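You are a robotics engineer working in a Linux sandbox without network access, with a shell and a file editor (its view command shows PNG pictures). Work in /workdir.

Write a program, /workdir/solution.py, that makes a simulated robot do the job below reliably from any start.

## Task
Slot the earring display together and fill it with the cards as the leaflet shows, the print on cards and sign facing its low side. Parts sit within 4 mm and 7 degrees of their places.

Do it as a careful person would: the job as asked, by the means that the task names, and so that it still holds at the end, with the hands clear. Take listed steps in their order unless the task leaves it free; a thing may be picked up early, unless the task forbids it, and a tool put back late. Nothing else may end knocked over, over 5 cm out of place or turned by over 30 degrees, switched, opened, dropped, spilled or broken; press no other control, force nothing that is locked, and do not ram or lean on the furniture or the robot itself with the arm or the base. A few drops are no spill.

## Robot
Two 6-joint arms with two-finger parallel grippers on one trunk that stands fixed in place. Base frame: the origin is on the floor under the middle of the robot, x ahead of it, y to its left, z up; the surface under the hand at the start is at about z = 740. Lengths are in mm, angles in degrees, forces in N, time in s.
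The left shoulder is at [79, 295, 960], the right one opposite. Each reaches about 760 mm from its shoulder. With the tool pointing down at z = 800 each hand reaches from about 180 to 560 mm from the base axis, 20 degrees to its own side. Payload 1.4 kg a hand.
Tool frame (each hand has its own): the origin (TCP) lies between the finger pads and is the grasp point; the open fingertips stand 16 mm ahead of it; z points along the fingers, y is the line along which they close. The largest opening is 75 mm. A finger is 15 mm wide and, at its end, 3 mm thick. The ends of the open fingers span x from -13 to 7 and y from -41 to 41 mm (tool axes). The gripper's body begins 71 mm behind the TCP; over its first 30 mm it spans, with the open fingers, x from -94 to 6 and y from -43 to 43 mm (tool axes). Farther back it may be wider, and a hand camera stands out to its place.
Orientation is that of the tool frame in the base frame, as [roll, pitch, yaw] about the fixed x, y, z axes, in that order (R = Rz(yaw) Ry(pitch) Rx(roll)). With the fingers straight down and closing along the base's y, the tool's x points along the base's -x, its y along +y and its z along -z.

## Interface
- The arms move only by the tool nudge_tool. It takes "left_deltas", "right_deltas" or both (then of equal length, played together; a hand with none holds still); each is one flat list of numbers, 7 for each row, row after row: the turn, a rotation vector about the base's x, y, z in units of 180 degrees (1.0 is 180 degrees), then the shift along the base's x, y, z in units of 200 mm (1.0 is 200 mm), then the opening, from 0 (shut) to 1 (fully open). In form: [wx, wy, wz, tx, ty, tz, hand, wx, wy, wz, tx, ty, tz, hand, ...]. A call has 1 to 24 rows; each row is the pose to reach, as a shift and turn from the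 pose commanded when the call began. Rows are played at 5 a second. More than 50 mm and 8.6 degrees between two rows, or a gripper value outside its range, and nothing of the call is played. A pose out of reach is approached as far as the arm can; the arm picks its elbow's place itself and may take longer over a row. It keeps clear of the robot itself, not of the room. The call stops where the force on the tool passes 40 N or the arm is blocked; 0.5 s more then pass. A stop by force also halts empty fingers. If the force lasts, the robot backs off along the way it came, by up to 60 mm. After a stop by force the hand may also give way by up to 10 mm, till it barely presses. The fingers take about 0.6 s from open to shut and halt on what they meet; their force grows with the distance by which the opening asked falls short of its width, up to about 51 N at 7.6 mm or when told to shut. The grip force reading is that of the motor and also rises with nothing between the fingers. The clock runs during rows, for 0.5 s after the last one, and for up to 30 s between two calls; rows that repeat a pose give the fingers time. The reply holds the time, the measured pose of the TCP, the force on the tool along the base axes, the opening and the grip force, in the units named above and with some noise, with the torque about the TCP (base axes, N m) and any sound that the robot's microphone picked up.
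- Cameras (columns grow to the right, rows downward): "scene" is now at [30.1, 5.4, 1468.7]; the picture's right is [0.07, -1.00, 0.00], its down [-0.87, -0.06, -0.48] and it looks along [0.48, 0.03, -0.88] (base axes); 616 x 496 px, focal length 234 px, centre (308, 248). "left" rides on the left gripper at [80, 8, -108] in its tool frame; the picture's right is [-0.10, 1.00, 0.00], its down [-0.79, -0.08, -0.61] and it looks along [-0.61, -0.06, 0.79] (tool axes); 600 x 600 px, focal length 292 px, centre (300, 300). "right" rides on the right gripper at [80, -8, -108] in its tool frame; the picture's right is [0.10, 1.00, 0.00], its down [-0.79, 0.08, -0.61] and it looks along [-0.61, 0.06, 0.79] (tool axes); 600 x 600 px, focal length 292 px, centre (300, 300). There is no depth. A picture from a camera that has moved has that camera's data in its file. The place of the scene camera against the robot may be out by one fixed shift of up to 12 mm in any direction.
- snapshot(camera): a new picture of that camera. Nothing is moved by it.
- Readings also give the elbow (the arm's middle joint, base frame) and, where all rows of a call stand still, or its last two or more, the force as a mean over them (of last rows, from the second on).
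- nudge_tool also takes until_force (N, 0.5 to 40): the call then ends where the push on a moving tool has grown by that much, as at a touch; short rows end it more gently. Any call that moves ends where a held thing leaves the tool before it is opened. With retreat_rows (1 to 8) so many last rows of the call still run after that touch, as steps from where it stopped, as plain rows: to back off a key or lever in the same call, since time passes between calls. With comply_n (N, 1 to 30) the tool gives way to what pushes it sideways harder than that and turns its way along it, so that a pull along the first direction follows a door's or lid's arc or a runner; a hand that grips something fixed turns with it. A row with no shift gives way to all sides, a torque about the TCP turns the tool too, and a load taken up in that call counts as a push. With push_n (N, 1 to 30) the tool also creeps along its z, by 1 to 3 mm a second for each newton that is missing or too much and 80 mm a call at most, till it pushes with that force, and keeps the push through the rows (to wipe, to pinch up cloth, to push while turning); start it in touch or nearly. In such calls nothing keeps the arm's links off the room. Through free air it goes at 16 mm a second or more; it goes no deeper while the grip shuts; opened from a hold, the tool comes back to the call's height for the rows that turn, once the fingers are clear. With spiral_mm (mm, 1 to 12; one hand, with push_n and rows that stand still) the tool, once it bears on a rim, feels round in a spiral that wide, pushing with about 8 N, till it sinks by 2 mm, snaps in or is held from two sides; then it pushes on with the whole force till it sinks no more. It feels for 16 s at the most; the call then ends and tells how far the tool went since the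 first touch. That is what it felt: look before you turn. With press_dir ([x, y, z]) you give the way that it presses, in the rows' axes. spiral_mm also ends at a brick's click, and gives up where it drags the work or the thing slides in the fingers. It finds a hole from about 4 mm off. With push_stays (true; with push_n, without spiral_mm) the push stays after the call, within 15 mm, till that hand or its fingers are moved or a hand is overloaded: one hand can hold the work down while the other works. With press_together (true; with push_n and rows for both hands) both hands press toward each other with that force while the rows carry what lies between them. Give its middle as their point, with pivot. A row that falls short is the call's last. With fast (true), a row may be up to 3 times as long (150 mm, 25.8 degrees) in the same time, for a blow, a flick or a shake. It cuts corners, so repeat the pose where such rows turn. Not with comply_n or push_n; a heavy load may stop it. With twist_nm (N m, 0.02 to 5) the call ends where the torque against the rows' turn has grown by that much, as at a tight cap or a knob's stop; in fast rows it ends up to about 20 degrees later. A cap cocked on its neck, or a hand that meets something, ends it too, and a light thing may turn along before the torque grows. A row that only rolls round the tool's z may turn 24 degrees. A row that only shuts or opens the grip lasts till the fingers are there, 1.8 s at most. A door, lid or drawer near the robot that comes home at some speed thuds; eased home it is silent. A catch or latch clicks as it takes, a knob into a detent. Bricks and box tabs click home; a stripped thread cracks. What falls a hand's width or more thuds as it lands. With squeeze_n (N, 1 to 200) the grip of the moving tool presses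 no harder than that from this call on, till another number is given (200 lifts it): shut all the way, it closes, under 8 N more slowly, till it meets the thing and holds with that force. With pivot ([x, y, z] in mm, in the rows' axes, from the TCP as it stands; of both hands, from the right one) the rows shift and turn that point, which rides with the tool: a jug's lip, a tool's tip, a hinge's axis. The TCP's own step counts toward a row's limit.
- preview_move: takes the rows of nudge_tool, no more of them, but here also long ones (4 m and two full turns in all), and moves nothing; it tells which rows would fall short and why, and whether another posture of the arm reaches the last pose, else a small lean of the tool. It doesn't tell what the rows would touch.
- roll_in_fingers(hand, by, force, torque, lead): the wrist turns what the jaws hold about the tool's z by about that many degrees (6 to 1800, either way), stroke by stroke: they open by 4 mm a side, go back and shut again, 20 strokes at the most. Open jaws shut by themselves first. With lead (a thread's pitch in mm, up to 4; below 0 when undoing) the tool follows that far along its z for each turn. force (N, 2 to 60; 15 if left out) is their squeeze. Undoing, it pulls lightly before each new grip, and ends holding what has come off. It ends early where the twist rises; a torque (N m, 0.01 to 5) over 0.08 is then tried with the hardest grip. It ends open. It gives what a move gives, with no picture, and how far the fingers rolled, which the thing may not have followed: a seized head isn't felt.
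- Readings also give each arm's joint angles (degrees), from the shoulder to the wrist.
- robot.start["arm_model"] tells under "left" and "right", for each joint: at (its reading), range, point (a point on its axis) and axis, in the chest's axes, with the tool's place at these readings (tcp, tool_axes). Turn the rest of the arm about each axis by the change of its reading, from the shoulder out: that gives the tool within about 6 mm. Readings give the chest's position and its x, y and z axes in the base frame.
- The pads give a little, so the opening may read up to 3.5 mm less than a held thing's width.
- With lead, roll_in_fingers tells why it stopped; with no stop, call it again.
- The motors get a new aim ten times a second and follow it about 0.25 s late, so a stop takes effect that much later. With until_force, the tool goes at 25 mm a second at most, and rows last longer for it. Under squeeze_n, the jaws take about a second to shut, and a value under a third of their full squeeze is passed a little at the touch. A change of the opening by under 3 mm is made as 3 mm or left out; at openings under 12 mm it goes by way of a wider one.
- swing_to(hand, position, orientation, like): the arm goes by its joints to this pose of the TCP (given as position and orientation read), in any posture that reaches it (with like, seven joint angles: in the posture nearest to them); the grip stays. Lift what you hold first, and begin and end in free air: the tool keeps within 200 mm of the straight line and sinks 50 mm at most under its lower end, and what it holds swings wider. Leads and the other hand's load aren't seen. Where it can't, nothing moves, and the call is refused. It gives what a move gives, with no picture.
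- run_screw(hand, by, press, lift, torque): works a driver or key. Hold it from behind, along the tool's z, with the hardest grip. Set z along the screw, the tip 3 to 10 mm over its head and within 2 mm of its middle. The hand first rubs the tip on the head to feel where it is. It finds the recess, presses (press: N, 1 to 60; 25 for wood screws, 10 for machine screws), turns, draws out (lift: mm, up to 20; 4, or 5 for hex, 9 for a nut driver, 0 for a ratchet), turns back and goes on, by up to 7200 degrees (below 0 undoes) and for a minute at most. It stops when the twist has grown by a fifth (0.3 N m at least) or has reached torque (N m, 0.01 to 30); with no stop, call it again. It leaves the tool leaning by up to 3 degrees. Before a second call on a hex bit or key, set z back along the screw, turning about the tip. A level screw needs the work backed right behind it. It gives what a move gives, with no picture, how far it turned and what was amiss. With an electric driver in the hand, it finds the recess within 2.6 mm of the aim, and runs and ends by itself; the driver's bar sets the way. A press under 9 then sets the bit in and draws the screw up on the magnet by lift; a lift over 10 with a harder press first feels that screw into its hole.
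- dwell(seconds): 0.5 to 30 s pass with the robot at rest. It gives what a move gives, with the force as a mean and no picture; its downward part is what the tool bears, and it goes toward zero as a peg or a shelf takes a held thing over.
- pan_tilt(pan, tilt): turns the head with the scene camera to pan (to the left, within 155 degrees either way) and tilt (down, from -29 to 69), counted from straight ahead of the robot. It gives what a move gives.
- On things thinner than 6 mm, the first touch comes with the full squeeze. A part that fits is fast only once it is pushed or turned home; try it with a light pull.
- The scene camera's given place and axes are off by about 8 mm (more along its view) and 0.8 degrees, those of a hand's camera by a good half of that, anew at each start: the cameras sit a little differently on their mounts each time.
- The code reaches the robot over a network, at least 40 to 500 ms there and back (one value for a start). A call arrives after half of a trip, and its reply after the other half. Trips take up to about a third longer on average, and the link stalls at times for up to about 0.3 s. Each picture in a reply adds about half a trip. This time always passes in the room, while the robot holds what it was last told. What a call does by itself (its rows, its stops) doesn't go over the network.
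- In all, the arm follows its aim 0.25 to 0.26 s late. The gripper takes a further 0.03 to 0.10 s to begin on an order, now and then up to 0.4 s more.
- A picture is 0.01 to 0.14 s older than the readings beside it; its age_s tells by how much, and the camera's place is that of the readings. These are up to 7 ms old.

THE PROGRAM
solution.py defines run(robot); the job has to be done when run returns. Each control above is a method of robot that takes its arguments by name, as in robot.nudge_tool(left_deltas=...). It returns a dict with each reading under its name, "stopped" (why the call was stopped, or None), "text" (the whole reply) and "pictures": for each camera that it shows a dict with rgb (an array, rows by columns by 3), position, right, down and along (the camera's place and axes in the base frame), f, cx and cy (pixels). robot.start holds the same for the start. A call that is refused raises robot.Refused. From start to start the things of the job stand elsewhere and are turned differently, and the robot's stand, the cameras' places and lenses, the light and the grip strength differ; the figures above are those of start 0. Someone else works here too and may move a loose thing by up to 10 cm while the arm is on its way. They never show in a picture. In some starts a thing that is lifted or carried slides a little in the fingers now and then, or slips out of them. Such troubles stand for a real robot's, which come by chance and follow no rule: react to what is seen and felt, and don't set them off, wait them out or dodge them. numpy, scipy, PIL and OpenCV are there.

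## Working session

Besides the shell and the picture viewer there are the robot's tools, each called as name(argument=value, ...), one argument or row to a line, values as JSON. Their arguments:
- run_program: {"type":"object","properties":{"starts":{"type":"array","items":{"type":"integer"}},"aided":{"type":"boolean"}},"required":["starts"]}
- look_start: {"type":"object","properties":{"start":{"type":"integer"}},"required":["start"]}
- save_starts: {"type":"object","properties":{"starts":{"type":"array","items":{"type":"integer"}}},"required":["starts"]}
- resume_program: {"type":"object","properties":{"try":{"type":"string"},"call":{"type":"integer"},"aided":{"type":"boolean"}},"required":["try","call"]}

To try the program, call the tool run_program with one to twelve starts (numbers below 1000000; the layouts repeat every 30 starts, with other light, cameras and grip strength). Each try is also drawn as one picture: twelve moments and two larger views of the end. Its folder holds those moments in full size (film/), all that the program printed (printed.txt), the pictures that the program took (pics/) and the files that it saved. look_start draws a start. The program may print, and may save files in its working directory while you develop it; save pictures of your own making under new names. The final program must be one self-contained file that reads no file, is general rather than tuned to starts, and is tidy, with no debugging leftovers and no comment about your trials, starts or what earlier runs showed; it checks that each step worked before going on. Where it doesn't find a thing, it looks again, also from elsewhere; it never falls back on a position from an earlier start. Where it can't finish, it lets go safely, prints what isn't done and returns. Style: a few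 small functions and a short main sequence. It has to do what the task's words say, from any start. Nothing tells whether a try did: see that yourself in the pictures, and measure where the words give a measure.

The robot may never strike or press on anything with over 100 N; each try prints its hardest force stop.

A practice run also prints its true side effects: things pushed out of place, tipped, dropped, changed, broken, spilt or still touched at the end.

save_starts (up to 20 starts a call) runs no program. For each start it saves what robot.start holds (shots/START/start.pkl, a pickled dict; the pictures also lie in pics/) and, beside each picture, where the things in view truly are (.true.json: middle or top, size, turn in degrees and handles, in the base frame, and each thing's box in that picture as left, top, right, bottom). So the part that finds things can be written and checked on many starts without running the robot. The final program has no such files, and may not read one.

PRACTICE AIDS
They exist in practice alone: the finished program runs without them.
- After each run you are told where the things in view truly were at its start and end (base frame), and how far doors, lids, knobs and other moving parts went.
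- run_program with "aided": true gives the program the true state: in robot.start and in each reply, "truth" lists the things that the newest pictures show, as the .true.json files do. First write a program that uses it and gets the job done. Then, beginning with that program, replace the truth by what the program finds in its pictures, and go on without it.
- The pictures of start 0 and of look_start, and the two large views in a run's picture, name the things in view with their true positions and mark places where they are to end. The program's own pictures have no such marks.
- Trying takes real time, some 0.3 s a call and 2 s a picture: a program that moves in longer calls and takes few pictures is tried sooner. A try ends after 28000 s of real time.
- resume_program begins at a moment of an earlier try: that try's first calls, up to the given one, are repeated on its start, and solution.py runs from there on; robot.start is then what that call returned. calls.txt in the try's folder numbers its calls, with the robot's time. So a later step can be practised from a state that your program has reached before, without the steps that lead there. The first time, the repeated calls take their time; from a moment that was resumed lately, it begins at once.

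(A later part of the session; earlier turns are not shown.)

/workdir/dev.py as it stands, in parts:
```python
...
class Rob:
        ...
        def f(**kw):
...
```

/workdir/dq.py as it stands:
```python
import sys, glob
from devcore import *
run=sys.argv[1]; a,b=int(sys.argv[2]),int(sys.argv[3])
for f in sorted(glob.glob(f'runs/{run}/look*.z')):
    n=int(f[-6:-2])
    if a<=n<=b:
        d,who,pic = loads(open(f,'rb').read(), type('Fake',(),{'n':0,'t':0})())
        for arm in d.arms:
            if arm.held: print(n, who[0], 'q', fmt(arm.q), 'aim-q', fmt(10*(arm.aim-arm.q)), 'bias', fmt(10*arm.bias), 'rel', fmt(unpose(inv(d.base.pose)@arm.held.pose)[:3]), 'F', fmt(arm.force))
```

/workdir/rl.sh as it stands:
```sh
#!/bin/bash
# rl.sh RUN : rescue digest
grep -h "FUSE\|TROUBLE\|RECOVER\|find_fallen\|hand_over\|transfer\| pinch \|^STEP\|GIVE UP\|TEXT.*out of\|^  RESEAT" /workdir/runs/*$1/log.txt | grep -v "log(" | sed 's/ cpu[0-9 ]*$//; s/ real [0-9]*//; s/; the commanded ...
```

run_program(
  starts=[6,17,10,11,15,18,21,24,26,27,29,7],
)

```text
start 6: the program ran to its end; ended at 2515 s after 1473 calls; force stops 0; side effects: display sign is still touched; picture: runs/037_start6/film.png
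truly, at the start (base frame, mm): display base middle [565.0, -168.0, 751.0], turned -115.0 degrees; stepped side middle [477.0, -440.0, 834.0], turned -83.0 degrees; stepped side middle [484.0, -491.0, 834.0], turned -83.0 degrees; slotted rail middle [333.0, 77.0, 749.0], turned 91.0 degrees; slotted rail middle [338.0, -200.0, 749.0], turned -84.0 degrees; slotted rail middle [393.0, -21.0, 749.0], turned -89.0 degrees; green earring card middle [528.0, 145.0, 775.0], turned -101.0 degrees; green earring card middle [484.0, 221.0, 775.0], turned -101.0 degrees; green earring card middle [571.0, 69.0, 775.0], turned -101.0 degrees; yellow earring card middle [458.0, 92.0, 775.0], turned -101.0 degrees; yellow earring card middle [598.0, 198.0, 775.0], turned -101.0 degrees; yellow earring card middle [541.0, 210.0, 775.0], turned -101.0 degrees; red earring card middle [584.0, 133.0, 775.0], turned -101.0 degrees; red earring card middle [515.0, 80.0, 775.0], turned -101.0 degrees; red earring card middle [471.0, 156.0, 775.0], turned -101.0 degrees; blue sign middle [471.0, -388.0, 768.0], turned -173.0 degrees
truly, at the end (base frame, mm): display base middle [422.0, -136.0, 751.0], turned -93.0 degrees; stepped side middle [428.0, -38.0, 836.0], turned -93.0 degrees; stepped side middle [415.0, -237.0, 837.0], turned -93.0 degrees; slotted rail middle [456.0, -139.0, 846.0], turned 86.0 degrees; slotted rail middle [370.0, -133.0, 781.0], turned -93.0 degrees; slotted rail middle [414.0, -137.0, 812.0], turned -94.0 degrees; green earring card middle [362.0, -194.0, 810.0], turned -93.0 degrees; green earring card middle [366.0, -133.0, 809.0], turned -93.0 degrees; green earring card middle [370.0, -71.0, 809.0], turned -93.0 degrees; yellow earring card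 middle [406.0, -198.0, 840.0], turned -94.0 degrees; yellow earring card middle [413.0, -74.0, 839.0], turned -94.0 degrees; yellow earring card middle [409.0, -136.0, 839.0], turned -94.0 degrees; red earring card middle [446.0, -138.0, 872.0], turned -94.0 degrees; red earring card middle [450.0, -77.0, 870.0], turned -94.0 degrees; red earring card middle [441.0, -200.0, 873.0], turned -94.0 degrees; blue sign middle [391.0, 633.0, 1249.0], turned 46.0 degrees
FAILED in 7 Stopped('the left arm cannot go that far')

start 17: the program ran to its end; ended at 2486 s after 1379 calls; force stops 0; side effects: none; picture: runs/037_start17/film.png
truly, at the start (base frame, mm): display base middle [516.0, -67.0, 751.0], turned 35.0 degrees; stepped side middle [548.0, -300.0, 834.0], turned -92.0 degrees; stepped side middle [546.0, -352.0, 834.0], turned -92.0 degrees; slotted rail middle [289.0, 227.0, 749.0], turned -87.0 degrees; slotted rail middle [290.0, -247.0, 749.0], turned -100.0 degrees; slotted rail middle [344.0, 47.0, 749.0], turned -89.0 degrees; green earring card middle [522.0, 235.0, 775.0], turned -117.0 degrees; green earring card middle [500.0, 320.0, 775.0], turned -117.0 degrees; green earring card middle [543.0, 149.0, 775.0], turned -117.0 degrees; yellow earring card middle [440.0, 202.0, 775.0], turned -117.0 degrees; yellow earring card middle [604.0, 267.0, 775.0], turned -117.0 degrees; yellow earring card middle [552.0, 293.0, 775.0], turned -117.0 degrees; red earring card middle [573.0, 208.0, 775.0], turned -117.0 degrees; red earring card middle [491.0, 176.0, 775.0], turned -117.0 degrees; red earring card middle [470.0, 261.0, 775.0], turned -117.0 degrees; blue sign middle [550.0, -248.0, 768.0], turned 178.0 degrees
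truly, at the end (base frame, mm): display base middle [376.0, -48.0, 751.0], turned 63.0 degrees; stepped side middle [420.0, 40.0, 836.0], turned -117.0 degrees; stepped side middle [330.0, -137.0, 836.0], turned -117.0 degrees; slotted rail middle [368.0, -45.0, 811.0], turned -117.0 degrees; slotted rail middle [407.0, -65.0, 842.0], turned 63.0 degrees; slotted rail middle [329.0, -24.0, 781.0], turned -117.0 degrees; green earring card middle [329.0, -25.0, 809.0], turned -117.0 degrees; green earring card middle [355.0, 33.0, 809.0], turned -116.0 degrees; green earring card middle [297.0, -77.0, 809.0], turned -117.0 degrees; yellow earring card middle [338.0, -98.0, 839.0], turned -117.0 degrees; yellow earring card middle [394.0, 12.0, 839.0], turned -117.0 degrees; yellow earring card middle [364.0, -43.0, 839.0], turned -117.0 degrees; red earring card middle [404.0, -63.0, 870.0], turned -117.0 degrees; red earring card middle [433.0, -9.0, 871.0], turned -117.0 degrees; red earring card middle [377.0, -119.0, 869.0], turned -117.0 degrees; blue sign middle [430.0, -76.0, 932.0], turned -117.0 degrees
done t 2485 real 3237 []

start 10: the program ran to its end; ended at 1134 s after 375 calls; force stops 0; side effects: display base on the floor; picture: runs/037_start10/film.png
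truly, at the start (base frame, mm): display base middle [473.0, -74.0, 751.0], turned 163.0 degrees; stepped side middle [409.0, -331.0, 834.0], turned -95.0 degrees; stepped side middle [404.0, -383.0, 834.0], turned -95.0 degrees; slotted rail middle [246.0, 110.0, 749.0], turned -97.0 degrees; slotted rail middle [237.0, -176.0, 749.0], turned -94.0 degrees; slotted rail middle [302.0, 99.0, 749.0], turned -94.0 degrees; green earring card middle [452.0, 186.0, 775.0], turned -99.0 degrees; green earring card middle [405.0, 260.0, 775.0], turned -99.0 degrees; green earring card middle [499.0, 112.0, 775.0], turned -99.0 degrees; yellow earring card middle [384.0, 130.0, 775.0], turned -99.0 degrees; yellow earring card middle [520.0, 242.0, 775.0], turned -99.0 degrees; yellow earring card middle [462.0, 251.0, 775.0], turned -99.0 degrees; red earring card middle [509.0, 177.0, 775.0], turned -99.0 degrees; red earring card middle [442.0, 121.0, 775.0], turned -99.0 degrees; red earring card middle [395.0, 195.0, 775.0], turned -99.0 degrees; blue sign middle [413.0, -279.0, 768.0], turned 175.0 degrees
truly, at the end (base frame, mm): display base middle [-136.0, -499.0, 11.0], turned 141.0 degrees; stepped side middle [531.0, 35.0, 777.0], turned 160.0 degrees; stepped side middle [571.0, -411.0, 834.0], turned 14.0 degrees; slotted rail middle [246.0, 110.0, 749.0], turned -97.0 degrees; slotted rail middle [232.0, -176.0, 749.0], turned -97.0 degrees; slotted rail middle [302.0, 99.0, 749.0], turned -94.0 degrees; green earring card middle [452.0, 186.0, 775.0], turned -99.0 degrees; green earring card middle [405.0, 260.0, 775.0], turned -99.0 degrees; green earring card middle [499.0, 112.0, 775.0], turned -99.0 degrees; yellow earring card middle [384.0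, 130.0, 775.0], turned -99.0 degrees; yellow earring card middle [519.0, 242.0, 775.0], turned -99.0 degrees; yellow earring card middle [462.0, 251.0, 775.0], turned -99.0 degrees; red earring card middle [509.0, 177.0, 775.0], turned -99.0 degrees; red earring card middle [442.0, 121.0, 775.0], turned -99.0 degrees; red earring card middle [395.0, 195.0, 775.0], turned -99.0 degrees; blue sign middle [477.0, -435.0, 768.0], turned -76.0 degrees
truly, parts that move: brown card box right front ear turns from 90 (shut) to 0 (open) degrees: 0 at the start, 0 to 0 on the way, 0 at the end
FAILED in 2 Trouble('the base is nowhere to be seen')

start 11: the program ran to its end; ended at 2717 s after 1438 calls; force stops 0; side effects: none; picture: runs/037_start11/film.png
truly, at the start (base frame, mm): display base middle [470.0, -16.0, 751.0], turned 7.0 degrees; stepped side middle [410.0, -255.0, 834.0], turned -107.0 degrees; stepped side middle [395.0, -305.0, 834.0], turned -107.0 degrees; slotted rail middle [223.0, 224.0, 749.0], turned -94.0 degrees; slotted rail middle [220.0, -34.0, 749.0], turned -94.0 degrees; slotted rail middle [275.0, 132.0, 749.0], turned 93.0 degrees; green earring card middle [474.0, 217.0, 775.0], turned -107.0 degrees; green earring card middle [438.0, 297.0, 775.0], turned -107.0 degrees; green earring card middle [510.0, 137.0, 775.0], turned -107.0 degrees; yellow earring card middle [399.0, 171.0, 775.0], turned -107.0 degrees; yellow earring card middle [549.0, 263.0, 775.0], turned -107.0 degrees; yellow earring card middle [493.0, 280.0, 775.0], turned -107.0 degrees; red earring card middle [529.0, 200.0, 775.0], turned -107.0 degrees; red earring card middle [454.0, 154.0, 775.0], turned -107.0 degrees; red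 earring card middle [418.0, 234.0, 775.0], turned -107.0 degrees; blue sign middle [426.0, -206.0, 768.0], turned 163.0 degrees
truly, at the end (base frame, mm): display base middle [371.0, -29.0, 751.0], turned 79.0 degrees; stepped side middle [389.0, 70.0, 836.0], turned -101.0 degrees; stepped side middle [353.0, -126.0, 836.0], turned -101.0 degrees; slotted rail middle [320.0, -19.0, 781.0], turned -101.0 degrees; slotted rail middle [363.0, -28.0, 811.0], turned -101.0 degrees; slotted rail middle [406.0, -35.0, 841.0], turned 79.0 degrees; green earring card middle [331.0, 42.0, 809.0], turned -101.0 degrees; green earring card middle [316.0, -18.0, 809.0], turned -101.0 degrees; green earring card middle [304.0, -79.0, 809.0], turned -101.0 degrees; yellow earring card middle [352.0, -88.0, 839.0], turned -101.0 degrees; yellow earring card middle [372.0, 34.0, 839.0], turned -100.0 degrees; yellow earring card middle [359.0, -27.0, 839.0], turned -101.0 degrees; red earring card middle [404.0, -35.0, 869.0], turned -101.0 degrees; red earring card middle [391.0, -95.0, 869.0], turned -101.0 degrees; red earring card middle [414.0, 27.0, 869.0], turned -101.0 degrees; blue sign middle [432.0, -41.0, 932.0], turned -101.0 degrees
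done t 2716 real 3589 []

start 15: the program ran to its end; ended at 2578 s after 1485 calls; force stops 0; side effects: none; picture: runs/037_start15/film.png
truly, at the start (base frame, mm): display base middle [536.0, -134.0, 751.0], turned -163.0 degrees; stepped side middle [519.0, -364.0, 834.0], turned -83.0 degrees; stepped side middle [525.0, -416.0, 834.0], turned -83.0 degrees; slotted rail middle [284.0, 145.0, 749.0], turned -85.0 degrees; slotted rail middle [293.0, -180.0, 749.0], turned -91.0 degrees; slotted rail middle [368.0, 42.0, 749.0], turned -91.0 degrees; green earring card middle [518.0, 125.0, 775.0], turned -69.0 degrees; green earring card middle [440.0, 165.0, 775.0], turned -69.0 degrees; green earring card middle [596.0, 85.0, 775.0], turned -69.0 degrees; yellow earring card middle [488.0, 42.0, 775.0], turned -69.0 degrees; yellow earring card middle [548.0, 208.0, 775.0], turned -69.0 degrees; yellow earring card middle [494.0, 186.0, 775.0], turned -69.0 degrees; red earring card middle [572.0, 146.0, 775.0], turned -69.0 degrees; red earring card middle [542.0, 64.0, 775.0], turned -69.0 degrees; red earring card middle [464.0, 104.0, 775.0], turned -69.0 degrees; blue sign middle [513.0, -313.0, 768.0], turned -173.0 degrees
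truly, at the end (base frame, mm): display base middle [376.0, -133.0, 751.0], turned -92.0 degrees; stepped side middle [379.0, -33.0, 836.0], turned -92.0 degrees; stepped side middle [372.0, -234.0, 836.0], turned -92.0 degrees; slotted rail middle [411.0, -134.0, 841.0], turned -92.0 degrees; slotted rail middle [367.0, -132.0, 811.0], turned -92.0 degrees; slotted rail middle [324.0, -130.0, 781.0], turned -92.0 degrees; green earring card middle [321.0, -68.0, 809.0], turned -92.0 degrees; green earring card middle [321.0, -130.0, 809.0], turned -92.0 degrees; green earring card middle [317.0, -192.0, 809.0], turned -92.0 degrees; yellow earring card middle [361.0, -193.0, 839.0], turned -92.0 degrees; yellow earring card middle [366.0, -70.0, 839.0], turned -92.0 degrees; yellow earring card middle [363.0, -132.0, 839.0], turned -92.0 degrees; red earring card middle [405.0, -196.0, 869.0], turned -92.0 degrees; red earring card middle [410.0, -71.0, 869.0], turned -92.0 degrees; red earring card middle [407.0, -134.0, 869.0], turned -92.0 degrees; blue sign middle [437.0, -136.0, 932.0], turned -92.0 degrees
done t 2577 real 3482 []

start 18: the program ran to its end; ended at 2124 s after 1322 calls; force stops 0; side effects: none; picture: runs/037_start18/film.png
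truly, at the start (base frame, mm): display base middle [505.0, -95.0, 751.0], turned 76.0 degrees; stepped side middle [424.0, -374.0, 834.0], turned -89.0 degrees; stepped side middle [425.0, -426.0, 834.0], turned -89.0 degrees; slotted rail middle [303.0, 130.0, 749.0], turned -91.0 degrees; slotted rail middle [311.0, -138.0, 749.0], turned -97.0 degrees; slotted rail middle [363.0, 119.0, 749.0], turned 95.0 degrees; green earring card middle [489.0, 183.0, 775.0], turned -83.0 degrees; green earring card middle [423.0, 241.0, 775.0], turned -83.0 degrees; green earring card middle [555.0, 125.0, 775.0], turned -83.0 degrees; yellow earring card middle [440.0, 110.0, 775.0], turned -83.0 degrees; yellow earring card middle [539.0, 256.0, 775.0], turned -83.0 degrees; yellow earring card middle [481.0, 248.0, 775.0], turned -83.0 degrees; red earring card middle [547.0, 190.0, 775.0], turned -83.0 degrees; red earring card middle [497.0, 117.0, 775.0], turned -83.0 degrees; red earring card middle [431.0, 176.0, 775.0], turned -83.0 degrees; blue sign middle [423.0, -322.0, 768.0], turned -179.0 degrees
truly, at the end (base frame, mm): display base middle [429.0, -115.0, 751.0], turned 86.0 degrees; stepped side middle [437.0, -16.0, 836.0], turned -94.0 degrees; stepped side middle [422.0, -213.0, 836.0], turned -94.0 degrees; slotted rail middle [465.0, -117.0, 841.0], turned -94.0 degrees; slotted rail middle [421.0, -114.0, 811.0], turned -94.0 degrees; slotted rail middle [377.0, -110.0, 781.0], turned 86.0 degrees; green earring card middle [367.0, -171.0, 809.0], turned -94.0 degrees; green earring card middle [372.0, -109.0, 809.0], turned -94.0 degrees; green earring card middle [377.0, -47.0, 809.0], turned -94.0 degrees; yellow earring card middle [419.0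, -113.0, 839.0], turned -94.0 degrees; yellow earring card middle [413.0, -175.0, 839.0], turned -94.0 degrees; yellow earring card middle [422.0, -51.0, 839.0], turned -94.0 degrees; red earring card middle [461.0, -116.0, 869.0], turned -94.0 degrees; red earring card middle [456.0, -178.0, 869.0], turned -94.0 degrees; red earring card middle [467.0, -55.0, 869.0], turned -94.0 degrees; blue sign middle [491.0, -119.0, 932.0], turned -94.0 degrees
done t 2124 real 2916 []

start 21: the program ran to its end; ended at 2904 s after 1568 calls; force stops 0; side effects: none; picture: runs/037_start21/film.png
truly, at the start (base frame, mm): display base middle [455.0, -122.0, 751.0], turned -8.0 degrees; stepped side middle [486.0, -381.0, 834.0], turned -84.0 degrees; stepped side middle [491.0, -433.0, 834.0], turned -84.0 degrees; slotted rail middle [223.0, 114.0, 749.0], turned 102.0 degrees; slotted rail middle [233.0, -169.0, 749.0], turned -94.0 degrees; slotted rail middle [287.0, 21.0, 749.0], turned -87.0 degrees; green earring card middle [408.0, 179.0, 775.0], turned -90.0 degrees; green earring card middle [350.0, 246.0, 775.0], turned -90.0 degrees; green earring card middle [465.0, 113.0, 775.0], turned -90.0 degrees; yellow earring card middle [349.0, 114.0, 775.0], turned -90.0 degrees; yellow earring card middle [466.0, 245.0, 775.0], turned -90.0 degrees; yellow earring card middle [408.0, 245.0, 775.0], turned -90.0 degrees; red earring card middle [466.0, 179.0, 775.0], turned -90.0 degrees; red earring card middle [407.0, 113.0, 775.0], turned -90.0 degrees; red earring card middle [350.0, 180.0, 775.0], turned -90.0 degrees; blue sign middle [481.0, -329.0, 768.0], turned -174.0 degrees
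truly, at the end (base frame, mm): display base middle [426.0, -131.0, 751.0], turned -88.0 degrees; stepped side middle [422.0, -30.0, 836.0], turned -88.0 degrees; stepped side middle [429.0, -228.0, 836.0], turned -88.0 degrees; slotted rail middle [418.0, -130.0, 811.0], turned 92.0 degrees; slotted rail middle [462.0, -128.0, 842.0], turned -88.0 degrees; slotted rail middle [374.0, -132.0, 781.0], turned 92.0 degrees; green earring card middle [372.0, -193.0, 809.0], turned -88.0 degrees; green earring card middle [369.0, -131.0, 809.0], turned -88.0 degrees; green earring card middle [372.0, -70.0, 809.0], turned 92.0 degrees; yellow earring card middle [416.0, -192.0, 839.0], turned -88.0 degrees; yellow earring card middle [411.0, -68.0, 839.0], turned -88.0 degrees; yellow earring card middle [414.0, -130.0, 839.0], turned -88.0 degrees; red earring card middle [459.0, -65.0, 870.0], turned -88.0 degrees; red earring card middle [462.0, -128.0, 870.0], turned -88.0 degrees; red earring card middle [461.0, -189.0, 871.0], turned -88.0 degrees; blue sign middle [487.0, -127.0, 932.0], turned -88.0 degrees
done t 2904 real 3988 []

start 24: the program ran to its end; ended at 1743 s after 1031 calls; force stops 0; side effects: none; picture: runs/037_start24/film.png
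truly, at the start (base frame, mm): display base middle [469.0, 56.0, 751.0], turned -89.0 degrees; stepped side middle [459.0, -227.0, 834.0], turned -79.0 degrees; stepped side middle [468.0, -278.0, 834.0], turned -79.0 degrees; slotted rail middle [292.0, 311.0, 749.0], turned -90.0 degrees; slotted rail middle [588.0, 19.0, 749.0], turned 91.0 degrees; slotted rail middle [348.0, 151.0, 749.0], turned -92.0 degrees; green earring card middle [532.0, 318.0, 775.0], turned -82.0 degrees; green earring card middle [466.0, 376.0, 775.0], turned -82.0 degrees; green earring card middle [598.0, 261.0, 775.0], turned -82.0 degrees; yellow earring card middle [483.0, 245.0, 775.0], turned -82.0 degrees; yellow earring card middle [581.0, 391.0, 775.0], turned -82.0 degrees; yellow earring card middle [523.0, 384.0, 775.0], turned -82.0 degrees; red earring card middle [589.0, 326.0, 775.0], turned -82.0 degrees; red earring card middle [541.0, 253.0, 775.0], turned -82.0 degrees; red earring card middle [474.0, 311.0, 775.0], turned -82.0 degrees; blue sign middle [449.0, -176.0, 768.0], turned -169.0 degrees
truly, at the end (base frame, mm): display base middle [376.0, 15.0, 751.0], turned -89.0 degrees; stepped side middle [374.0, 115.0, 836.0], turned -89.0 degrees; stepped side middle [379.0, -84.0, 836.0], turned -89.0 degrees; slotted rail middle [368.0, 15.0, 811.0], turned 91.0 degrees; slotted rail middle [324.0, 14.0, 781.0], turned 92.0 degrees; slotted rail middle [412.0, 16.0, 841.0], turned 92.0 degrees; green earring card middle [320.0, 13.0, 809.0], turned -88.0 degrees; green earring card middle [318.0, 75.0, 809.0], turned -88.0 degrees; green earring card middle [322.0, -48.0, 809.0], turned -88.0 degrees; yellow earring card middle [370.0, -46.0, 839.0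], turned -89.0 degrees; yellow earring card middle [363.0, 78.0, 839.0], turned -89.0 degrees; yellow earring card middle [364.0, 14.0, 839.0], turned -89.0 degrees; red earring card middle [408.0, 17.0, 869.0], turned -88.0 degrees; red earring card middle [406.0, 79.0, 869.0], turned -88.0 degrees; red earring card middle [411.0, -45.0, 869.0], turned -88.0 degrees; blue sign middle [438.0, 18.0, 932.0], turned -88.0 degrees
done t 1743 real 2456 []

start 26: the program ran to its end; ended at 3560 s after 1610 calls; force stops 0; side effects: none; picture: runs/037_start26/film.png
truly, at the start (base frame, mm): display base middle [523.0, -181.0, 751.0], turned -1.0 degrees; stepped side middle [435.0, -387.0, 834.0], turned -99.0 degrees; stepped side middle [427.0, -438.0, 834.0], turned -99.0 degrees; slotted rail middle [271.0, 106.0, 749.0], turned -79.0 degrees; slotted rail middle [329.0, -166.0, 749.0], turned -116.0 degrees; slotted rail middle [339.0, 102.0, 749.0], turned 87.0 degrees; green earring card middle [501.0, 182.0, 775.0], turned -87.0 degrees; green earring card middle [440.0, 245.0, 775.0], turned -87.0 degrees; green earring card middle [562.0, 119.0, 775.0], turned -87.0 degrees; yellow earring card middle [446.0, 113.0, 775.0], turned -87.0 degrees; yellow earring card middle [555.0, 251.0, 775.0], turned -87.0 degrees; yellow earring card middle [497.0, 248.0, 775.0], turned -87.0 degrees; red earring card middle [559.0, 185.0, 775.0], turned -87.0 degrees; red earring card middle [504.0, 116.0, 775.0], turned -87.0 degrees; red earring card middle [443.0, 179.0, 775.0], turned -87.0 degrees; blue sign middle [443.0, -336.0, 768.0], turned 171.0 degrees
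truly, at the end (base frame, mm): display base middle [378.0, -155.0, 751.0], turned -76.0 degrees; stepped side middle [354.0, -57.0, 836.0], turned -76.0 degrees; stepped side middle [402.0, -250.0, 836.0], turned -76.0 degrees; slotted rail middle [370.0, -156.0, 811.0], turned -76.0 degrees; slotted rail middle [328.0, -167.0, 781.0], turned 104.0 degrees; slotted rail middle [413.0, -145.0, 841.0], turned 104.0 degrees; green earring card middle [308.0, -107.0, 809.0], turned -76.0 degrees; green earring card middle [323.0, -168.0, 809.0], turned -76.0 degrees; green earring card middle [338.0, -228.0, 809.0], turned -76.0 degrees; yellow earring card middle [367.0, -157.0, 839.0], turned -76.0 degrees; yellow earring card middle [355.0, -95.0, 839.0], turned -76.0 degrees; yellow earring card middle [382.0, -217.0, 839.0], turned -76.0 degrees; red earring card middle [424.0, -206.0, 869.0], turned -76.0 degrees; red earring card middle [394.0, -86.0, 869.0], turned -76.0 degrees; red earring card middle [409.0, -146.0, 869.0], turned -76.0 degrees; blue sign middle [438.0, -138.0, 932.0], turned -76.0 degrees
done t 3560 real 4549 []

start 27: the program ran to its end; ended at 1146 s after 517 calls; force stops 0; side effects: none; picture: runs/037_start27/film.png
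truly, at the start (base frame, mm): display base middle [455.0, -83.0, 751.0], turned 3.0 degrees; stepped side middle [479.0, -269.0, 834.0], turned -88.0 degrees; stepped side middle [481.0, -321.0, 834.0], turned -88.0 degrees; slotted rail middle [571.0, 177.0, 749.0], turned 97.0 degrees; slotted rail middle [222.0, -120.0, 749.0], turned -95.0 degrees; slotted rail middle [274.0, 7.0, 749.0], turned -88.0 degrees; green earring card middle [402.0, 210.0, 775.0], turned -89.0 degrees; green earring card middle [342.0, 275.0, 775.0], turned -89.0 degrees; green earring card middle [462.0, 146.0, 775.0], turned -89.0 degrees; yellow earring card middle [346.0, 143.0, 775.0], turned -89.0 degrees; yellow earring card middle [458.0, 278.0, 775.0], turned -89.0 degrees; yellow earring card middle [400.0, 276.0, 775.0], turned -89.0 degrees; red earring card middle [460.0, 212.0, 775.0], turned -89.0 degrees; red earring card middle [404.0, 144.0, 775.0], turned -89.0 degrees; red earring card middle [344.0, 209.0, 775.0], turned -89.0 degrees; blue sign middle [477.0, -217.0, 768.0], turned -178.0 degrees
truly, at the end (base frame, mm): display base middle [392.0, -53.0, 751.0], turned 76.0 degrees; stepped side middle [416.0, 41.0, 836.0], turned -104.0 degrees; stepped side middle [368.0, -151.0, 836.0], turned -104.0 degrees; slotted rail middle [652.0, 178.0, 749.0], turned 85.0 degrees; slotted rail middle [384.0, -52.0, 811.0], turned -104.0 degrees; slotted rail middle [427.0, -64.0, 841.0], turned -104.0 degrees; green earring card middle [402.0, 210.0, 775.0], turned -89.0 degrees; green earring card middle [342.0, 275.0, 775.0], turned -89.0 degrees; green earring card middle [462.0, 146.0, 775.0], turned -89.0 degrees; yellow earring card middle [346.0,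 143.0, 775.0], turned -89.0 degrees; yellow earring card middle [458.0, 278.0, 775.0], turned -89.0 degrees; yellow earring card middle [400.0, 276.0, 775.0], turned -89.0 degrees; red earring card middle [460.0, 212.0, 775.0], turned -89.0 degrees; red earring card middle [404.0, 144.0, 775.0], turned -89.0 degrees; red earring card middle [344.0, 209.0, 775.0], turned -89.0 degrees; blue sign middle [477.0, -217.0, 768.0], turned -178.0 degrees
FAILED in 3 Trouble('the rail has fallen out of reach')

start 29: the program ran to its end; ended at 2286 s after 1202 calls; force stops 0; side effects: none; picture: runs/037_start29/film.png
truly, at the start (base frame, mm): display base middle [482.0, 22.0, 751.0], turned -3.0 degrees; stepped side middle [402.0, -210.0, 834.0], turned -76.0 degrees; stepped side middle [415.0, -260.0, 834.0], turned -76.0 degrees; slotted rail middle [565.0, 426.0, 749.0], turned -2.0 degrees; slotted rail middle [234.0, 118.0, 749.0], turned -84.0 degrees; slotted rail middle [329.0, 41.0, 749.0], turned -94.0 degrees; green earring card middle [449.0, 247.0, 775.0], turned -83.0 degrees; green earring card middle [383.0, 306.0, 775.0], turned -83.0 degrees; green earring card middle [514.0, 189.0, 775.0], turned -83.0 degrees; yellow earring card middle [399.0, 175.0, 775.0], turned -83.0 degrees; yellow earring card middle [498.0, 320.0, 775.0], turned -83.0 degrees; yellow earring card middle [441.0, 313.0, 775.0], turned -83.0 degrees; red earring card middle [506.0, 255.0, 775.0], turned -83.0 degrees; red earring card middle [457.0, 182.0, 775.0], turned -83.0 degrees; red earring card middle [391.0, 240.0, 775.0], turned -83.0 degrees; blue sign middle [389.0, -159.0, 768.0], turned -166.0 degrees
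truly, at the end (base frame, mm): display base middle [334.0, 21.0, 751.0], turned 65.0 degrees; stepped side middle [376.0, 112.0, 836.0], turned -115.0 degrees; stepped side middle [292.0, -70.0, 836.0], turned -115.0 degrees; slotted rail middle [287.0, 42.0, 782.0], turned -115.0 degrees; slotted rail middle [367.0, 6.0, 842.0], turned -115.0 degrees; slotted rail middle [327.0, 24.0, 811.0], turned -115.0 degrees; green earring card middle [312.0, 99.0, 810.0], turned -115.0 degrees; green earring card middle [283.0, 45.0, 810.0], turned -115.0 degrees; green earring card middle [258.0, -12.0, 811.0], turned -115.0 degrees; yellow earring card middle [323.0, 26.0, 839.0], turned -115.0 degrees; yellow earring card middle [297.0, -30.0, 839.0], turned -115.0 degrees; yellow earring card middle [349.0, 82.0, 839.0], turned -115.0 degrees; red earring card middle [393.0, 63.0, 870.0], turned -115.0 degrees; red earring card middle [338.0, -47.0, 871.0], turned -115.0 degrees; red earring card middle [364.0, 9.0, 870.0], turned -115.0 degrees; blue sign middle [390.0, -6.0, 932.0], turned -115.0 degrees
done t 2286 real 3208 []

start 7: the program ran to its end; ended at 1772 s after 1049 calls; force stops 0; side effects: none; picture: runs/037_start7/film.png
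truly, at the start (base frame, mm): display base middle [465.0, -55.0, 751.0], turned -67.0 degrees; stepped side middle [391.0, -315.0, 834.0], turned -85.0 degrees; stepped side middle [395.0, -367.0, 834.0], turned -85.0 degrees; slotted rail middle [348.0, 231.0, 749.0], turned 91.0 degrees; slotted rail middle [301.0, -72.0, 749.0], turned -80.0 degrees; slotted rail middle [690.0, 229.0, 749.0], turned 72.0 degrees; green earring card middle [501.0, 237.0, 775.0], turned -92.0 degrees; green earring card middle [446.0, 305.0, 775.0], turned -92.0 degrees; green earring card middle [557.0, 169.0, 775.0], turned -92.0 degrees; yellow earring card middle [441.0, 173.0, 775.0], turned -92.0 degrees; yellow earring card middle [562.0, 301.0, 775.0], turned -92.0 degrees; yellow earring card middle [504.0, 303.0, 775.0], turned -92.0 degrees; red earring card middle [559.0, 235.0, 775.0], turned -92.0 degrees; red earring card middle [499.0, 171.0, 775.0], turned -92.0 degrees; red earring card middle [443.0, 239.0, 775.0], turned -92.0 degrees; blue sign middle [386.0, -263.0, 768.0], turned -175.0 degrees
truly, at the end (base frame, mm): display base middle [385.0, -62.0, 751.0], turned -82.0 degrees; stepped side middle [371.0, 38.0, 836.0], turned -82.0 degrees; stepped side middle [399.0, -159.0, 836.0], turned -82.0 degrees; slotted rail middle [377.0, -62.0, 811.0], turned 98.0 degrees; slotted rail middle [421.0, -56.0, 841.0], turned 98.0 degrees; slotted rail middle [334.0, -69.0, 781.0], turned 98.0 degrees; green earring card middle [321.0, -8.0, 809.0], turned -82.0 degrees; green earring card middle [329.0, -69.0, 809.0], turned -82.0 degrees; green earring card middle [338.0, -130.0, 809.0], turned -82.0 degrees; yellow earring card middle [381.0, -124.0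, 839.0], turned -82.0 degrees; yellow earring card middle [365.0, -2.0, 839.0], turned -82.0 degrees; yellow earring card middle [374.0, -62.0, 839.0], turned -82.0 degrees; red earring card middle [417.0, -56.0, 869.0], turned -82.0 degrees; red earring card middle [408.0, 5.0, 869.0], turned -82.0 degrees; red earring card middle [429.0, -117.0, 869.0], turned -82.0 degrees; blue sign middle [447.0, -52.0, 932.0], turned -82.0 degrees
done t 1771 real 2435 []
```

```bash
cd /workdir && cp -r src src_037
for s in 10 6 27; do echo == $s; ./rl.sh 037_start$s 150 | head -24; done
```

```text
== 10
[0] [1] [2]   FUSE side 104
  TROUBLE the right : INJECTED slip
R91 [2]   TROUBLE the right arm fell short
R99   TROUBLE the right arm fell short
R121   TROUBLE the right arm fell short
R144   TROUBLE the right arm fell short
R188   TROUBLE the base is nowhere to be seen
R233   TROUBLE the base is nowhere to be seen
R275   TROUBLE the base is nowhere to be seen
R317   TROUBLE the base is nowhere to be seen
GIVE UP
== 6
[0] [1]   FUSE rail 71
  TROUBLE the left : INJECTED slip
R54  79 t212 find_fallen rail mid[301.4 88.4 749.9] x[-2.2 9.7 0.0] y[-0.1 -0.0 -10.0] z[-9.7 -2.2 0.1] orientedFalse
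 92 t241 pinch rail left True w17.2/18 F[-2.2 0.5 1.0]
 100 t263 transfer left goodTrue [30.0 0.0 20.0] tilt28 flip0 q[-36.0, 32.0, 65.0, 66.0, -50.0, 57.0]
 122 t321 pinch rail right True w17.4/18 F[-1.0 -0.2 -0.2]
 126 t335 hand_over rail now right
[1] [2] rs [3]   TROUBLE the left : stopped in row 5 (left hand): the held thing left the tool
R519  534 t994 find_fallen rail mid[539.1 286.0 749.5] x[9.9 -1.4 -0.0] y[-1.4 -9.9 -0.0] z[0.0 0.0 -10.0] orientedFalse
 545 t1014 pinch rail left True w17.1/18 F[-2.7 0.4 1.6]
 564 t1070 transfer left goodTrue [-30.0 0.0 20.0] tilt-0 flip1 q[-66.0, 13.0, 127.0, 6.0, 45.0, 103.0]
 583 t1104 pinch rail right True w17.2/18 F[1.4 0.3 -0.2]
 588 t1126 hand_over rail now right
[3] rs rs rs [4] [5] [6] [8]   FUSE sign 294
  TROUBLE the right : INJECTED slip
R1346  1360 t2262 find_fallen sign mid[560.2 -298.8 741.6] x[9.3 3.7 -0.0] y[0.1 -0.0 10.0] z[3.7 -9.3 -0.1] orientedFalse
 1369 t2282 pinch sign right True w43.5/44 F[-2.5 0.2 4.0]
 1378 t2307 transfer right goodTrue [-50.0 0.0 42.0] tilt48 flip0 q[23.0, 17.0, 84.0, 70.0, 35.0, -75.0]
 1402 t2359 pinch sign left True w1.9/3 F[-1.4 1.6 -0.8]
 1406 t2372 hand_over sign now left
[8]   TROUBLE the left arm fell short
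R1445    TEXT 1449 ['left hand out of reach, approached as far as the arm can: row 5 (row 5: joint 3, 4 at its end (1 is at the shoulder); short by 16.0 mm 
  TROUBLE the left arm cannot go that far
R1449    TEXT 1452 ['left hand out of reach, approached as far as the arm can: row 1 (row 1: joint 3, 4 at its end (1 is at the shoulder); short by 11.0 mm 
== 27
[0] [1] [2] [3]   FUSE rail 101
  TROUBLE the left : INJECTED slip
R351  366 t744 find_fallen rail mid[570.4 170.7 748.2] x[-0.4 -10.0 0.0] y[10.0 -0.4 0.0] z[-0.0 0.0 10.0] orientedTrue
[3]   FUSE rail 161
  TROUBLE the left : INJECTED slip
R381  396 t809 find_fallen rail mid[656.8 175.3 747.8] x[0.7 10.0 0.0] y[10.0 -0.7 -0.0] z[-0.0 0.0 -10.0] orientedFalse
  TROUBLE the rail has fallen out of reach
R396  415 t861 find_fallen rail mid[656.8 175.6 748.8] x[-0.8 -10.0 -0.0] y[0.1 -0.0 -10.0] z[10.0 -0.8 0.1] orientedFalse
  TROUBLE the rail has fallen out of reach
R415  432 t908 find_fallen rail mid[658.3 176.1 748.8] x[0.7 10.0 -0.1] y[10.0 -0.7 0.0] z[-0.0 -0.1 -10.0] orientedFalse
  TROUBLE the rail has fallen out of reach
R432  447 t947 find_fallen rail mid[658.3 175.9 748.3] x[0.7 10.0 -0.0] y[10.0 -0.7 -0.0] z[-0.0 -0.0 -10.0] orientedFalse
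  TROUBLE the rail has fallen out of reach
R447  473 t1016 find_fallen rail mid[657.0 175.9 748.7] x[0.7 10.0 0.0] y[10.0 -0.7 -0.0] z[-0.0 0.0 -10.0] orientedFalse
  TROUBLE the rail has fallen out of reach
R473  491 t1068 find_fallen rail mid[654.6 177.4 747.4] x[0.7 10.0 0.0] y[0.7 -0.1 10.0] z[10.0 -0.7 -0.7] orientedFalse
  TROUBLE the rail has fallen out of reach
R491  511 t1121 find_fallen rail mid[663.1 174.6 742.2] x[-1.3 -9.9 0.5] y[-0.4 -0.4 -10.0] z[9.9 -1.3 -0.4] orientedFalse
  TROUBLE the rail has fallen out of reach
GIVE UP
```

```bash
cd /workdir && sed -n '/^STEP 2/,/RECOVER 121/p' runs/037_start10/log.txt | cut -c1-210 | grep -v "^left_\|^right_\|^$" | head -50; python3 - <<'E'
import cv2,glob,numpy as np
F=sorted(glob.glob('/workdir/runs/037_start10/film/*')); print([f.split('/')[-1] for f in F])
ims=[cv2.resize(cv2.imread(f)[100:400,100:560],None,fx=1.0,fy=1.0) for f in F[1:7]]
cv2.imwrite('/workdir/v/a.png',np.vstack([np.hstack(ims[:3]),np.hstack(ims[3:])]))
E
```

```text
STEP 2 set_sides call 77 t 224.5 real 558 cpu 78
 77 t224 plan side right [22.0 0.0 88.0] tilt39 flip0 lean0
 80 t239 go right n2 q[-5, 3, 128, 11, 0, 0]
 82 t241 look right base90 stand65 side69 side55 sign55
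 85 t246 look right base89 stand57 side69 side55 sign56
 86 t249 hover right n1 [-1.1 -0.4 -1.2 0.2 0.2 -0.2]
 88 t252 close_on side True w5.4 off[0.3 0.0 -0.8 0.0 -0.8 0.0]
  FUSE side 104
   STOPPED 91 INJECTED slip [422.7 -316.7 931.5]
  TROUBLE the right arm was stopped: INJECTED slip
  RECOVER 91 None
 95 t273 go right n2 q[-55, -8, 98, 72, 0, 0]
 97 t274 look scene base87 stand72 holder76 rail82 rail83 rail82 side57 side*0 sign0
STEP 2 set_sides call 97 t 274.1 real 608 cpu 81
 97 t274 plan side right [23.0 0.0 88.5] tilt38 flip0 lean-0
  TROUBLE the right arm fell short
  RECOVER 99 None
 103 t301 go right n2 q[-55, -8, 98, 72, 0, 0] err[-0.0 1.1 4.0 -2.4 3.0 0.3] bias[0.2 -0.3 -0.7 1.1 -0.4 0.3]
 105 t303 look scene base0 stand0 holder75 rail82 rail83 rail81 side0 side*0 sign0
 105 t303 locate base False [429.0 -92.3 -93.3]
 107 t306 locate base False [429.0 -92.3 -93.3]
 109 t310 locate base False [429.0 -92.3 -93.3]
 111 t314 locate base False [429.0 -92.3 -93.3]
   TEXT 112 ['heard: thud']
   TEXT 113 []
 113 t325 go left n1 q[-46, 25, 107, 49, -26, 56]
 115 t327 look left base0 stand0 rail76 rail84 rail73 side0 sign0
 115 t327 locate base False [429.0 -92.3 -93.3]
 117 t337 go left n1 q[12, -14, 125, 69, -12, 81]
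 119 t339 look left base0 holder85 rail76 rail81 rail78
 119 t339 locate base False [429.0 -92.3 -93.3]
  TROUBLE the right arm fell short
  RECOVER 121 None
['00_0s.png', '01_58s.png', '02_187s.png', '03_290s.png', '04_373s.png', '05_561s.png', '06_590s.png', '07_723s.png', '08_846s.png', '09_902s.png', '10_1030s.png', '11_1134s.png']
```

View /workdir/v/a.png

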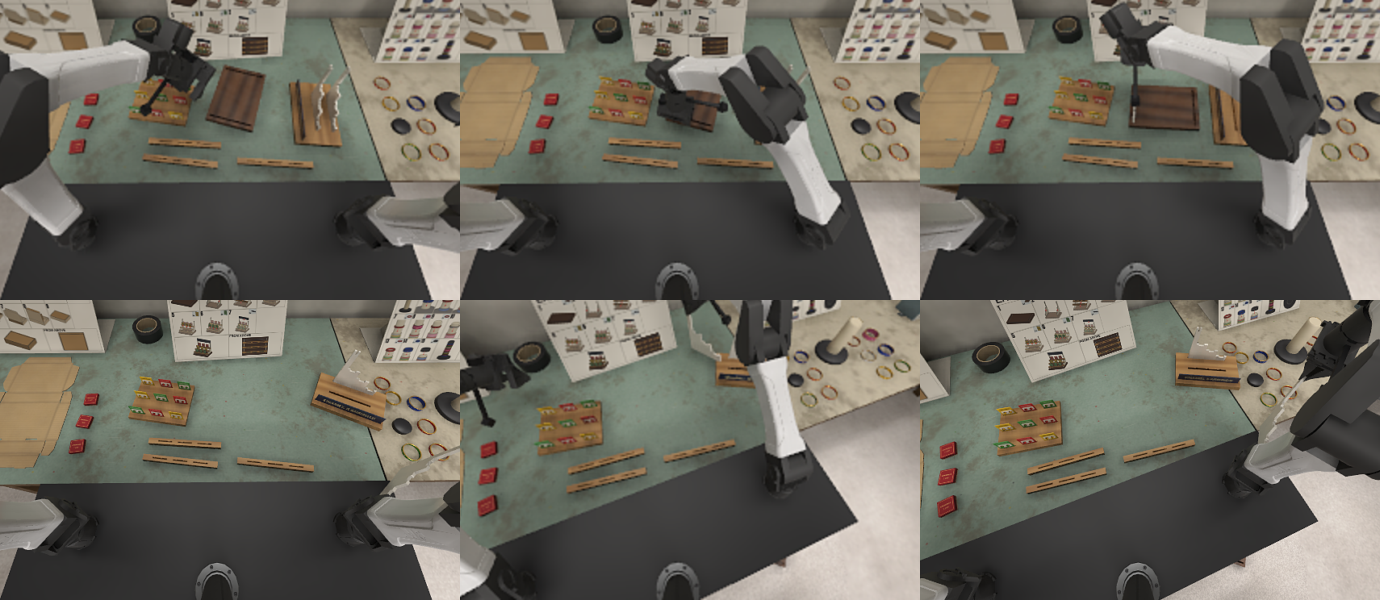

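```bash
cd /workdir && sed -n '/ 1406 t/,$p' runs/037_start6/log.txt | cut -c1-230 | grep -v "^left_\|^right_\|^$\| look " | head -42; ./rl.sh 037_start21 150 | tail -14
```

```text
 1406 t2372 go right n1 q[-55, -8, 98, 72, 0, 0]
 1406 t2372 hand_over sign now left cpu8
STEP 8 set_sign call 1406 t 2371.8 real 3140 cpu 296
 1406 t2372 plan sign left [-50.2 0.0 41.5] tilt48 flip0 lean-0
 1409 t2384 go left n2 q[-33, 53, 33, 66, -40, 49] err[0.1 1.6 -3.5 2.0 0.2 0.3] bias[-0.1 -0.3 0.2 -0.3 -0.1 -0.1]
 1416 t2398 go right n2 q[5, -20, 142, -3, 13, 34]
 1425 t2416 hover left n5 [0.7 -0.7 0.1 -0.4 0.1 -0.4]
 1437 t2443 hover left n8 [-12.9 -26.0 -31.2 -6.4 3.8 -0.6]
   DOWN sign [-0.5 -10.6 -4.8] [-0.6 -12.8 -11.4] r-3.0
  TROUBLE the left arm fell short
  RECOVER 1445 None
   TEXT 1449 ['left hand out of reach, approached as far as the arm can: row 5 (row 5: joint 3, 4 at its end (1 is at the shoulder); short by 16.0 mm and 4.0 degrees)']
  TROUBLE the left arm cannot go that far
  RECOVER 1449 None
   TEXT 1450 []
   TEXT 1452 ['left hand out of reach, approached as far as the arm can: row 1 (row 1: joint 3, 4 at its end (1 is at the shoulder); short by 11.0 mm and 3.0 degrees)']
  TROUBLE the left arm cannot go that far
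  RECOVER 1452 None
   TEXT 1453 []
   TEXT 1455 ['left hand out of reach, approached as far as the arm can: row 2 (row 2: joint 3, 4 at its end (1 is at the shoulder); short by 15.0 mm and 4.0 degrees)']
  TROUBLE the left arm cannot go that far
  RECOVER 1455 None
   TEXT 1456 []
   TEXT 1458 ['left hand out of reach, approached as far as the arm can: row 1 (row 1: joint 3, 4 at its end (1 is at the shoulder); short by 20.0 mm and 5.0 degrees)']
  TROUBLE the left arm cannot go that far
  RECOVER 1458 None
   TEXT 1459 []
   STOPPED 1461 stopped in row 24 (left hand): the arm was blocked; the commanded pose is now the measured one t: 2492.9
righ
  TROUBLE the left arm was stopped: stopped in row 24 (left hand): the arm was blocked; the commanded pose is now the measured one
  RECOVER 1461 None
   TEXT 1462 ['stops so far: 1']
   TEXT 1464 ['left hand out of reach, approached as far as the arm can: row 2 (row 2: joint 3, 4 at its end (1 is at the shoulder); short by 14.0 mm and 2.0 degrees)', 'stops so far: 1']
  TROUBLE the left arm cannot go that far
  RECOVER 1464 None
   TEXT 1465 ['stops so far: 1']
   TEXT 1467 ['left hand out of reach, approached as far as the arm can: row 1 (row 1: joint 3, 4 at its end (1 is at the shoulder); short by 11.0 mm and 2.0 degrees)', 'stops so far: 1']
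  TROUBLE the left arm cannot go that far
Traceback (most recent call last):
  File "solution.py", line 2496, in run
    for step in (d.survey, d.set_base, d.build): d.persist(step)
                                                 ~~~~~~~~~^^^^^^
[5] [6]   FUSE green card 31
  TROUBLE the left : INJECTED slip
R1179  1196 t2199 find_fallen green card mid[457.4 117.4 782.9] x[0.2 10.0 -0.0] y[-10.0 0.2 -0.6] z[-0.6 0.0 10.0] orientedTrue
 1215 t2240 transfer left goodFalse [-23.0 0.0 9.0] tilt90 flip1 q[-51.0, 1.0, 117.0, 7.0, 10.0, 43.0]
 1237 t2289 pinch green card right True w0.7/1.5 F[-0.9 -0.3 0.9]
 1241 t2304 hand_over green card now right
 1248 t2323 transfer right goodTrue [0.0 0.0 59.0] tilt20 flip0 q[49.0, 7.0, 145.0, -54.0, -28.0, 103.0]
 1270 t2371 pinch green card left True w0.8/1.5 F[-0.9 1.8 0.4]
 1275 t2392 hand_over green card now left
[6] rs [8] [9] 
```

```bash
cd /workdir && python3 dq.py 037_start6 1410 1446 | grep " l " | cut -c1-200; grep -n "LOWEST\b.*=\|HIGHEST.*=" src/p*.py | head -3; sed -n 1425,1437p runs/037_start6/calls.txt | tr '\n' ';'; sed -n '/ 1179 /,/ 1215 t/p' runs/037_start21/log.txt | grep "orient\|look\|plan\|close_on" | cut -c1-190; sed -n '/ 1215 t/,/ 1290 t/p' runs/037_start21/log.txt | grep "orient" | cut -c1-190; sed -n '/^Mark\|^MARKS/,/^$/p' src/p*.py; sed -n '/^def contrast/,/^$/p' src/p3_vision.py
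```

```text
1413 l q [-32.8 54.0 30.0 64.0 -41.1 44.7] aim-q [0.9 -11.0 29.9 -19.0 -4.9 -3.9] bias [-0.7 -3.2 1.7 -3.3 -1.5 -0.6] rel [-16.4 64.2 206.9] F [0.0 0.0 0.0]
1420 l q [-34.0 54.4 32.6 60.4 -41.1 43.2] aim-q [-1.5 -5.3 18.4 -13.9 1.9 -4.8] bias [-0.9 -3.5 2.0 -3.1 -1.1 -0.8] rel [-7.0 56.0 193.2] F [0.0 0.0 0.0]
1429 l q [-34.8 63.3 15.1 68.0 -40.3 42.7] aim-q [2.3 -63.5 98.5 -60.1 1.4 -1.0] bias [1.5 -11.8 -6.5 -12.5 -0.6 -1.2] rel [2.0 61.3 191.3] F [0.0 0.0 0.0]
1443 l q [-34.5 61.6 24.1 64.5 -40.4 42.7] aim-q [-0.0 -41.4 69.9 -59.2 5.0 3.4] bias [2.2 -15.0 -15.0 -15.0 -4.0 3.3] rel [-3.6 55.4 161.0] F [0.0 0.0 0.0]
src/p2_belief.py:101:LOWEST, HIGHEST = np.array([(-120, -80, 28, -87, -87, -117), (120, 115, 168, 87, 87, 117)], float)
1425 2416.4 s nudge_tool;1426 2417.5 s dwell;1427 2417.5 s snapshot;1428 2418.7 s dwell;1429 2418.7 s snapshot;1430 2423.0 s nudge_tool;1431 2425.8 s nudge_tool;1432 2428.6 s nudge_tool;1433 2431.4 s nudge_tool;1434 2434.1 s nudge_tool;1435 2437.0 s nudge_tool;1436 2439.8 s nudge_tool;1437 2442.6 s nudge_tool; 1187 t2180 look scene base79 holder73 stand80 rail62 rail75 rail78 side80 side65 sign39 yell55 red62 red58 yell51 red68 yell60
 1189 t2182 look scene base79 holder73 stand80 rail64 rail75 rail79 side80 side65 sign40 yell56 red62 red57 yell52 red68 yell60
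 1193 t2192 look left base61 stand66 holder70 rail73 rail67 rail72 side65 side82 red68 yell56 yell43 yell73
 1193 t2192 orient mid[459.0 118.0 784.1] x[0.3 10.0 0.3] y[-10.0 0.3 -0.3] z[-0.4 -0.3 10.0] orientedTrue
 1196 t2199 look left base88 holder83 rail82 rail78 rail79 side75 side52
 1196 t2199 orient mid[457.4 117.4 782.9] x[0.2 10.0 -0.0] y[-10.0 0.2 -0.6] z[-0.6 0.0 10.0] orientedTrue
 1196 t2199 find_fallen green card mid[457.4 117.4 782.9] x[0.2 10.0 -0.0] y[-10.0 0.2 -0.6] z[-0.6 0.0 10.0] orientedTrue cpu4
 1196 t2199 plan green card left [0.0 0.0 59.0] tilt-0 flip1 lean0
 1196 t2199 plan green card left [0.0 0.0 60.0] tilt-0 flip1 lean0
 1196 t2199 plan green card None
 1196 t2199 plan green card None
 1196 t2199 plan green card None
 1200 t2207 look left base90 holder83 gree67
 1203 t2211 look left base90 holder81 gree55
 1206 t2216 close_on green card True w0.7 off[-0.3 0.0 -1.4 0.0 0.0 0.0]
 1210 t2224 look left base86 stand82 holder85 rail65 rail65 rail63 side66 side66 sign84 gree*71 yell58 red56 red68 yell53 yell62
 1215 t2240 look right holder79 rail60 side38 side44 rail53 red77 red81 red80 gree*81 yell77 yell75 yell63
 1215 t2240 orient mid[351.8 69.8 915.4] x[-8.9 4.6 0.1] y[-4.2 -8.3 3.8] z[1.8 3.3 9.3] orientedTrue
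 1248 t2323 orient mid[410.5 -106.5 976.1] x[5.6 5.4 -6.2] y[-0.0 -7.5 -6.6] z[-8.3 3.7 -4.2] orientedTrue
Mark = namedtuple("Mark", "lines normal least turns")

MARKS = {CARD: mark(CARD, np.linspace(-15, 15, 61), [(-0.75, z) for z in (49.5, 43.5, 55)], (0, -1, 0), 0.18, FLIPS),
         SIGN: mark(SIGN, np.linspace(-80, 80, 61), [(-1.5, z) for z in (8.5, 4, 13.5)], (0, -1, 0), 0.35, FLIPS),
         RAIL: mark(RAIL, np.add.outer((-62, 0, 62), np.linspace(-18, 18, 20)).ravel(), [(y, 18) for y in (0, -6, 6)], (0, 0, 1),
                    0.4, [pose(rx=turn) for turn in (0, 90, -90, 180)])}

def contrast(view, lines, solids):
    """How plainly the first of three lines differs from the other two; None if they are out of sight."""
    pixels = view.project(moved(inv(view.camera.pose), lines))
    covered = hidden(view.camera.pose[:3, 3], lines.reshape(-1, 3), solids).reshape(3, -1)
    along, across = unit(pixels[0, -1] - pixels[0, 0]), pixels[1] - pixels[2]
    seen = ((abs(pixels - view.centre) < view.centre).all(2) & ~covered).all(0) & (abs(across @ (along[1], -along[0])) > 6)
    if seen.mean() < 0.25:
        return None
    logs = np.log(view.at(pixels)[:, seen].mean(1) + 6)
    return norm(logs[1:] - logs[0], axis=1).min()
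```

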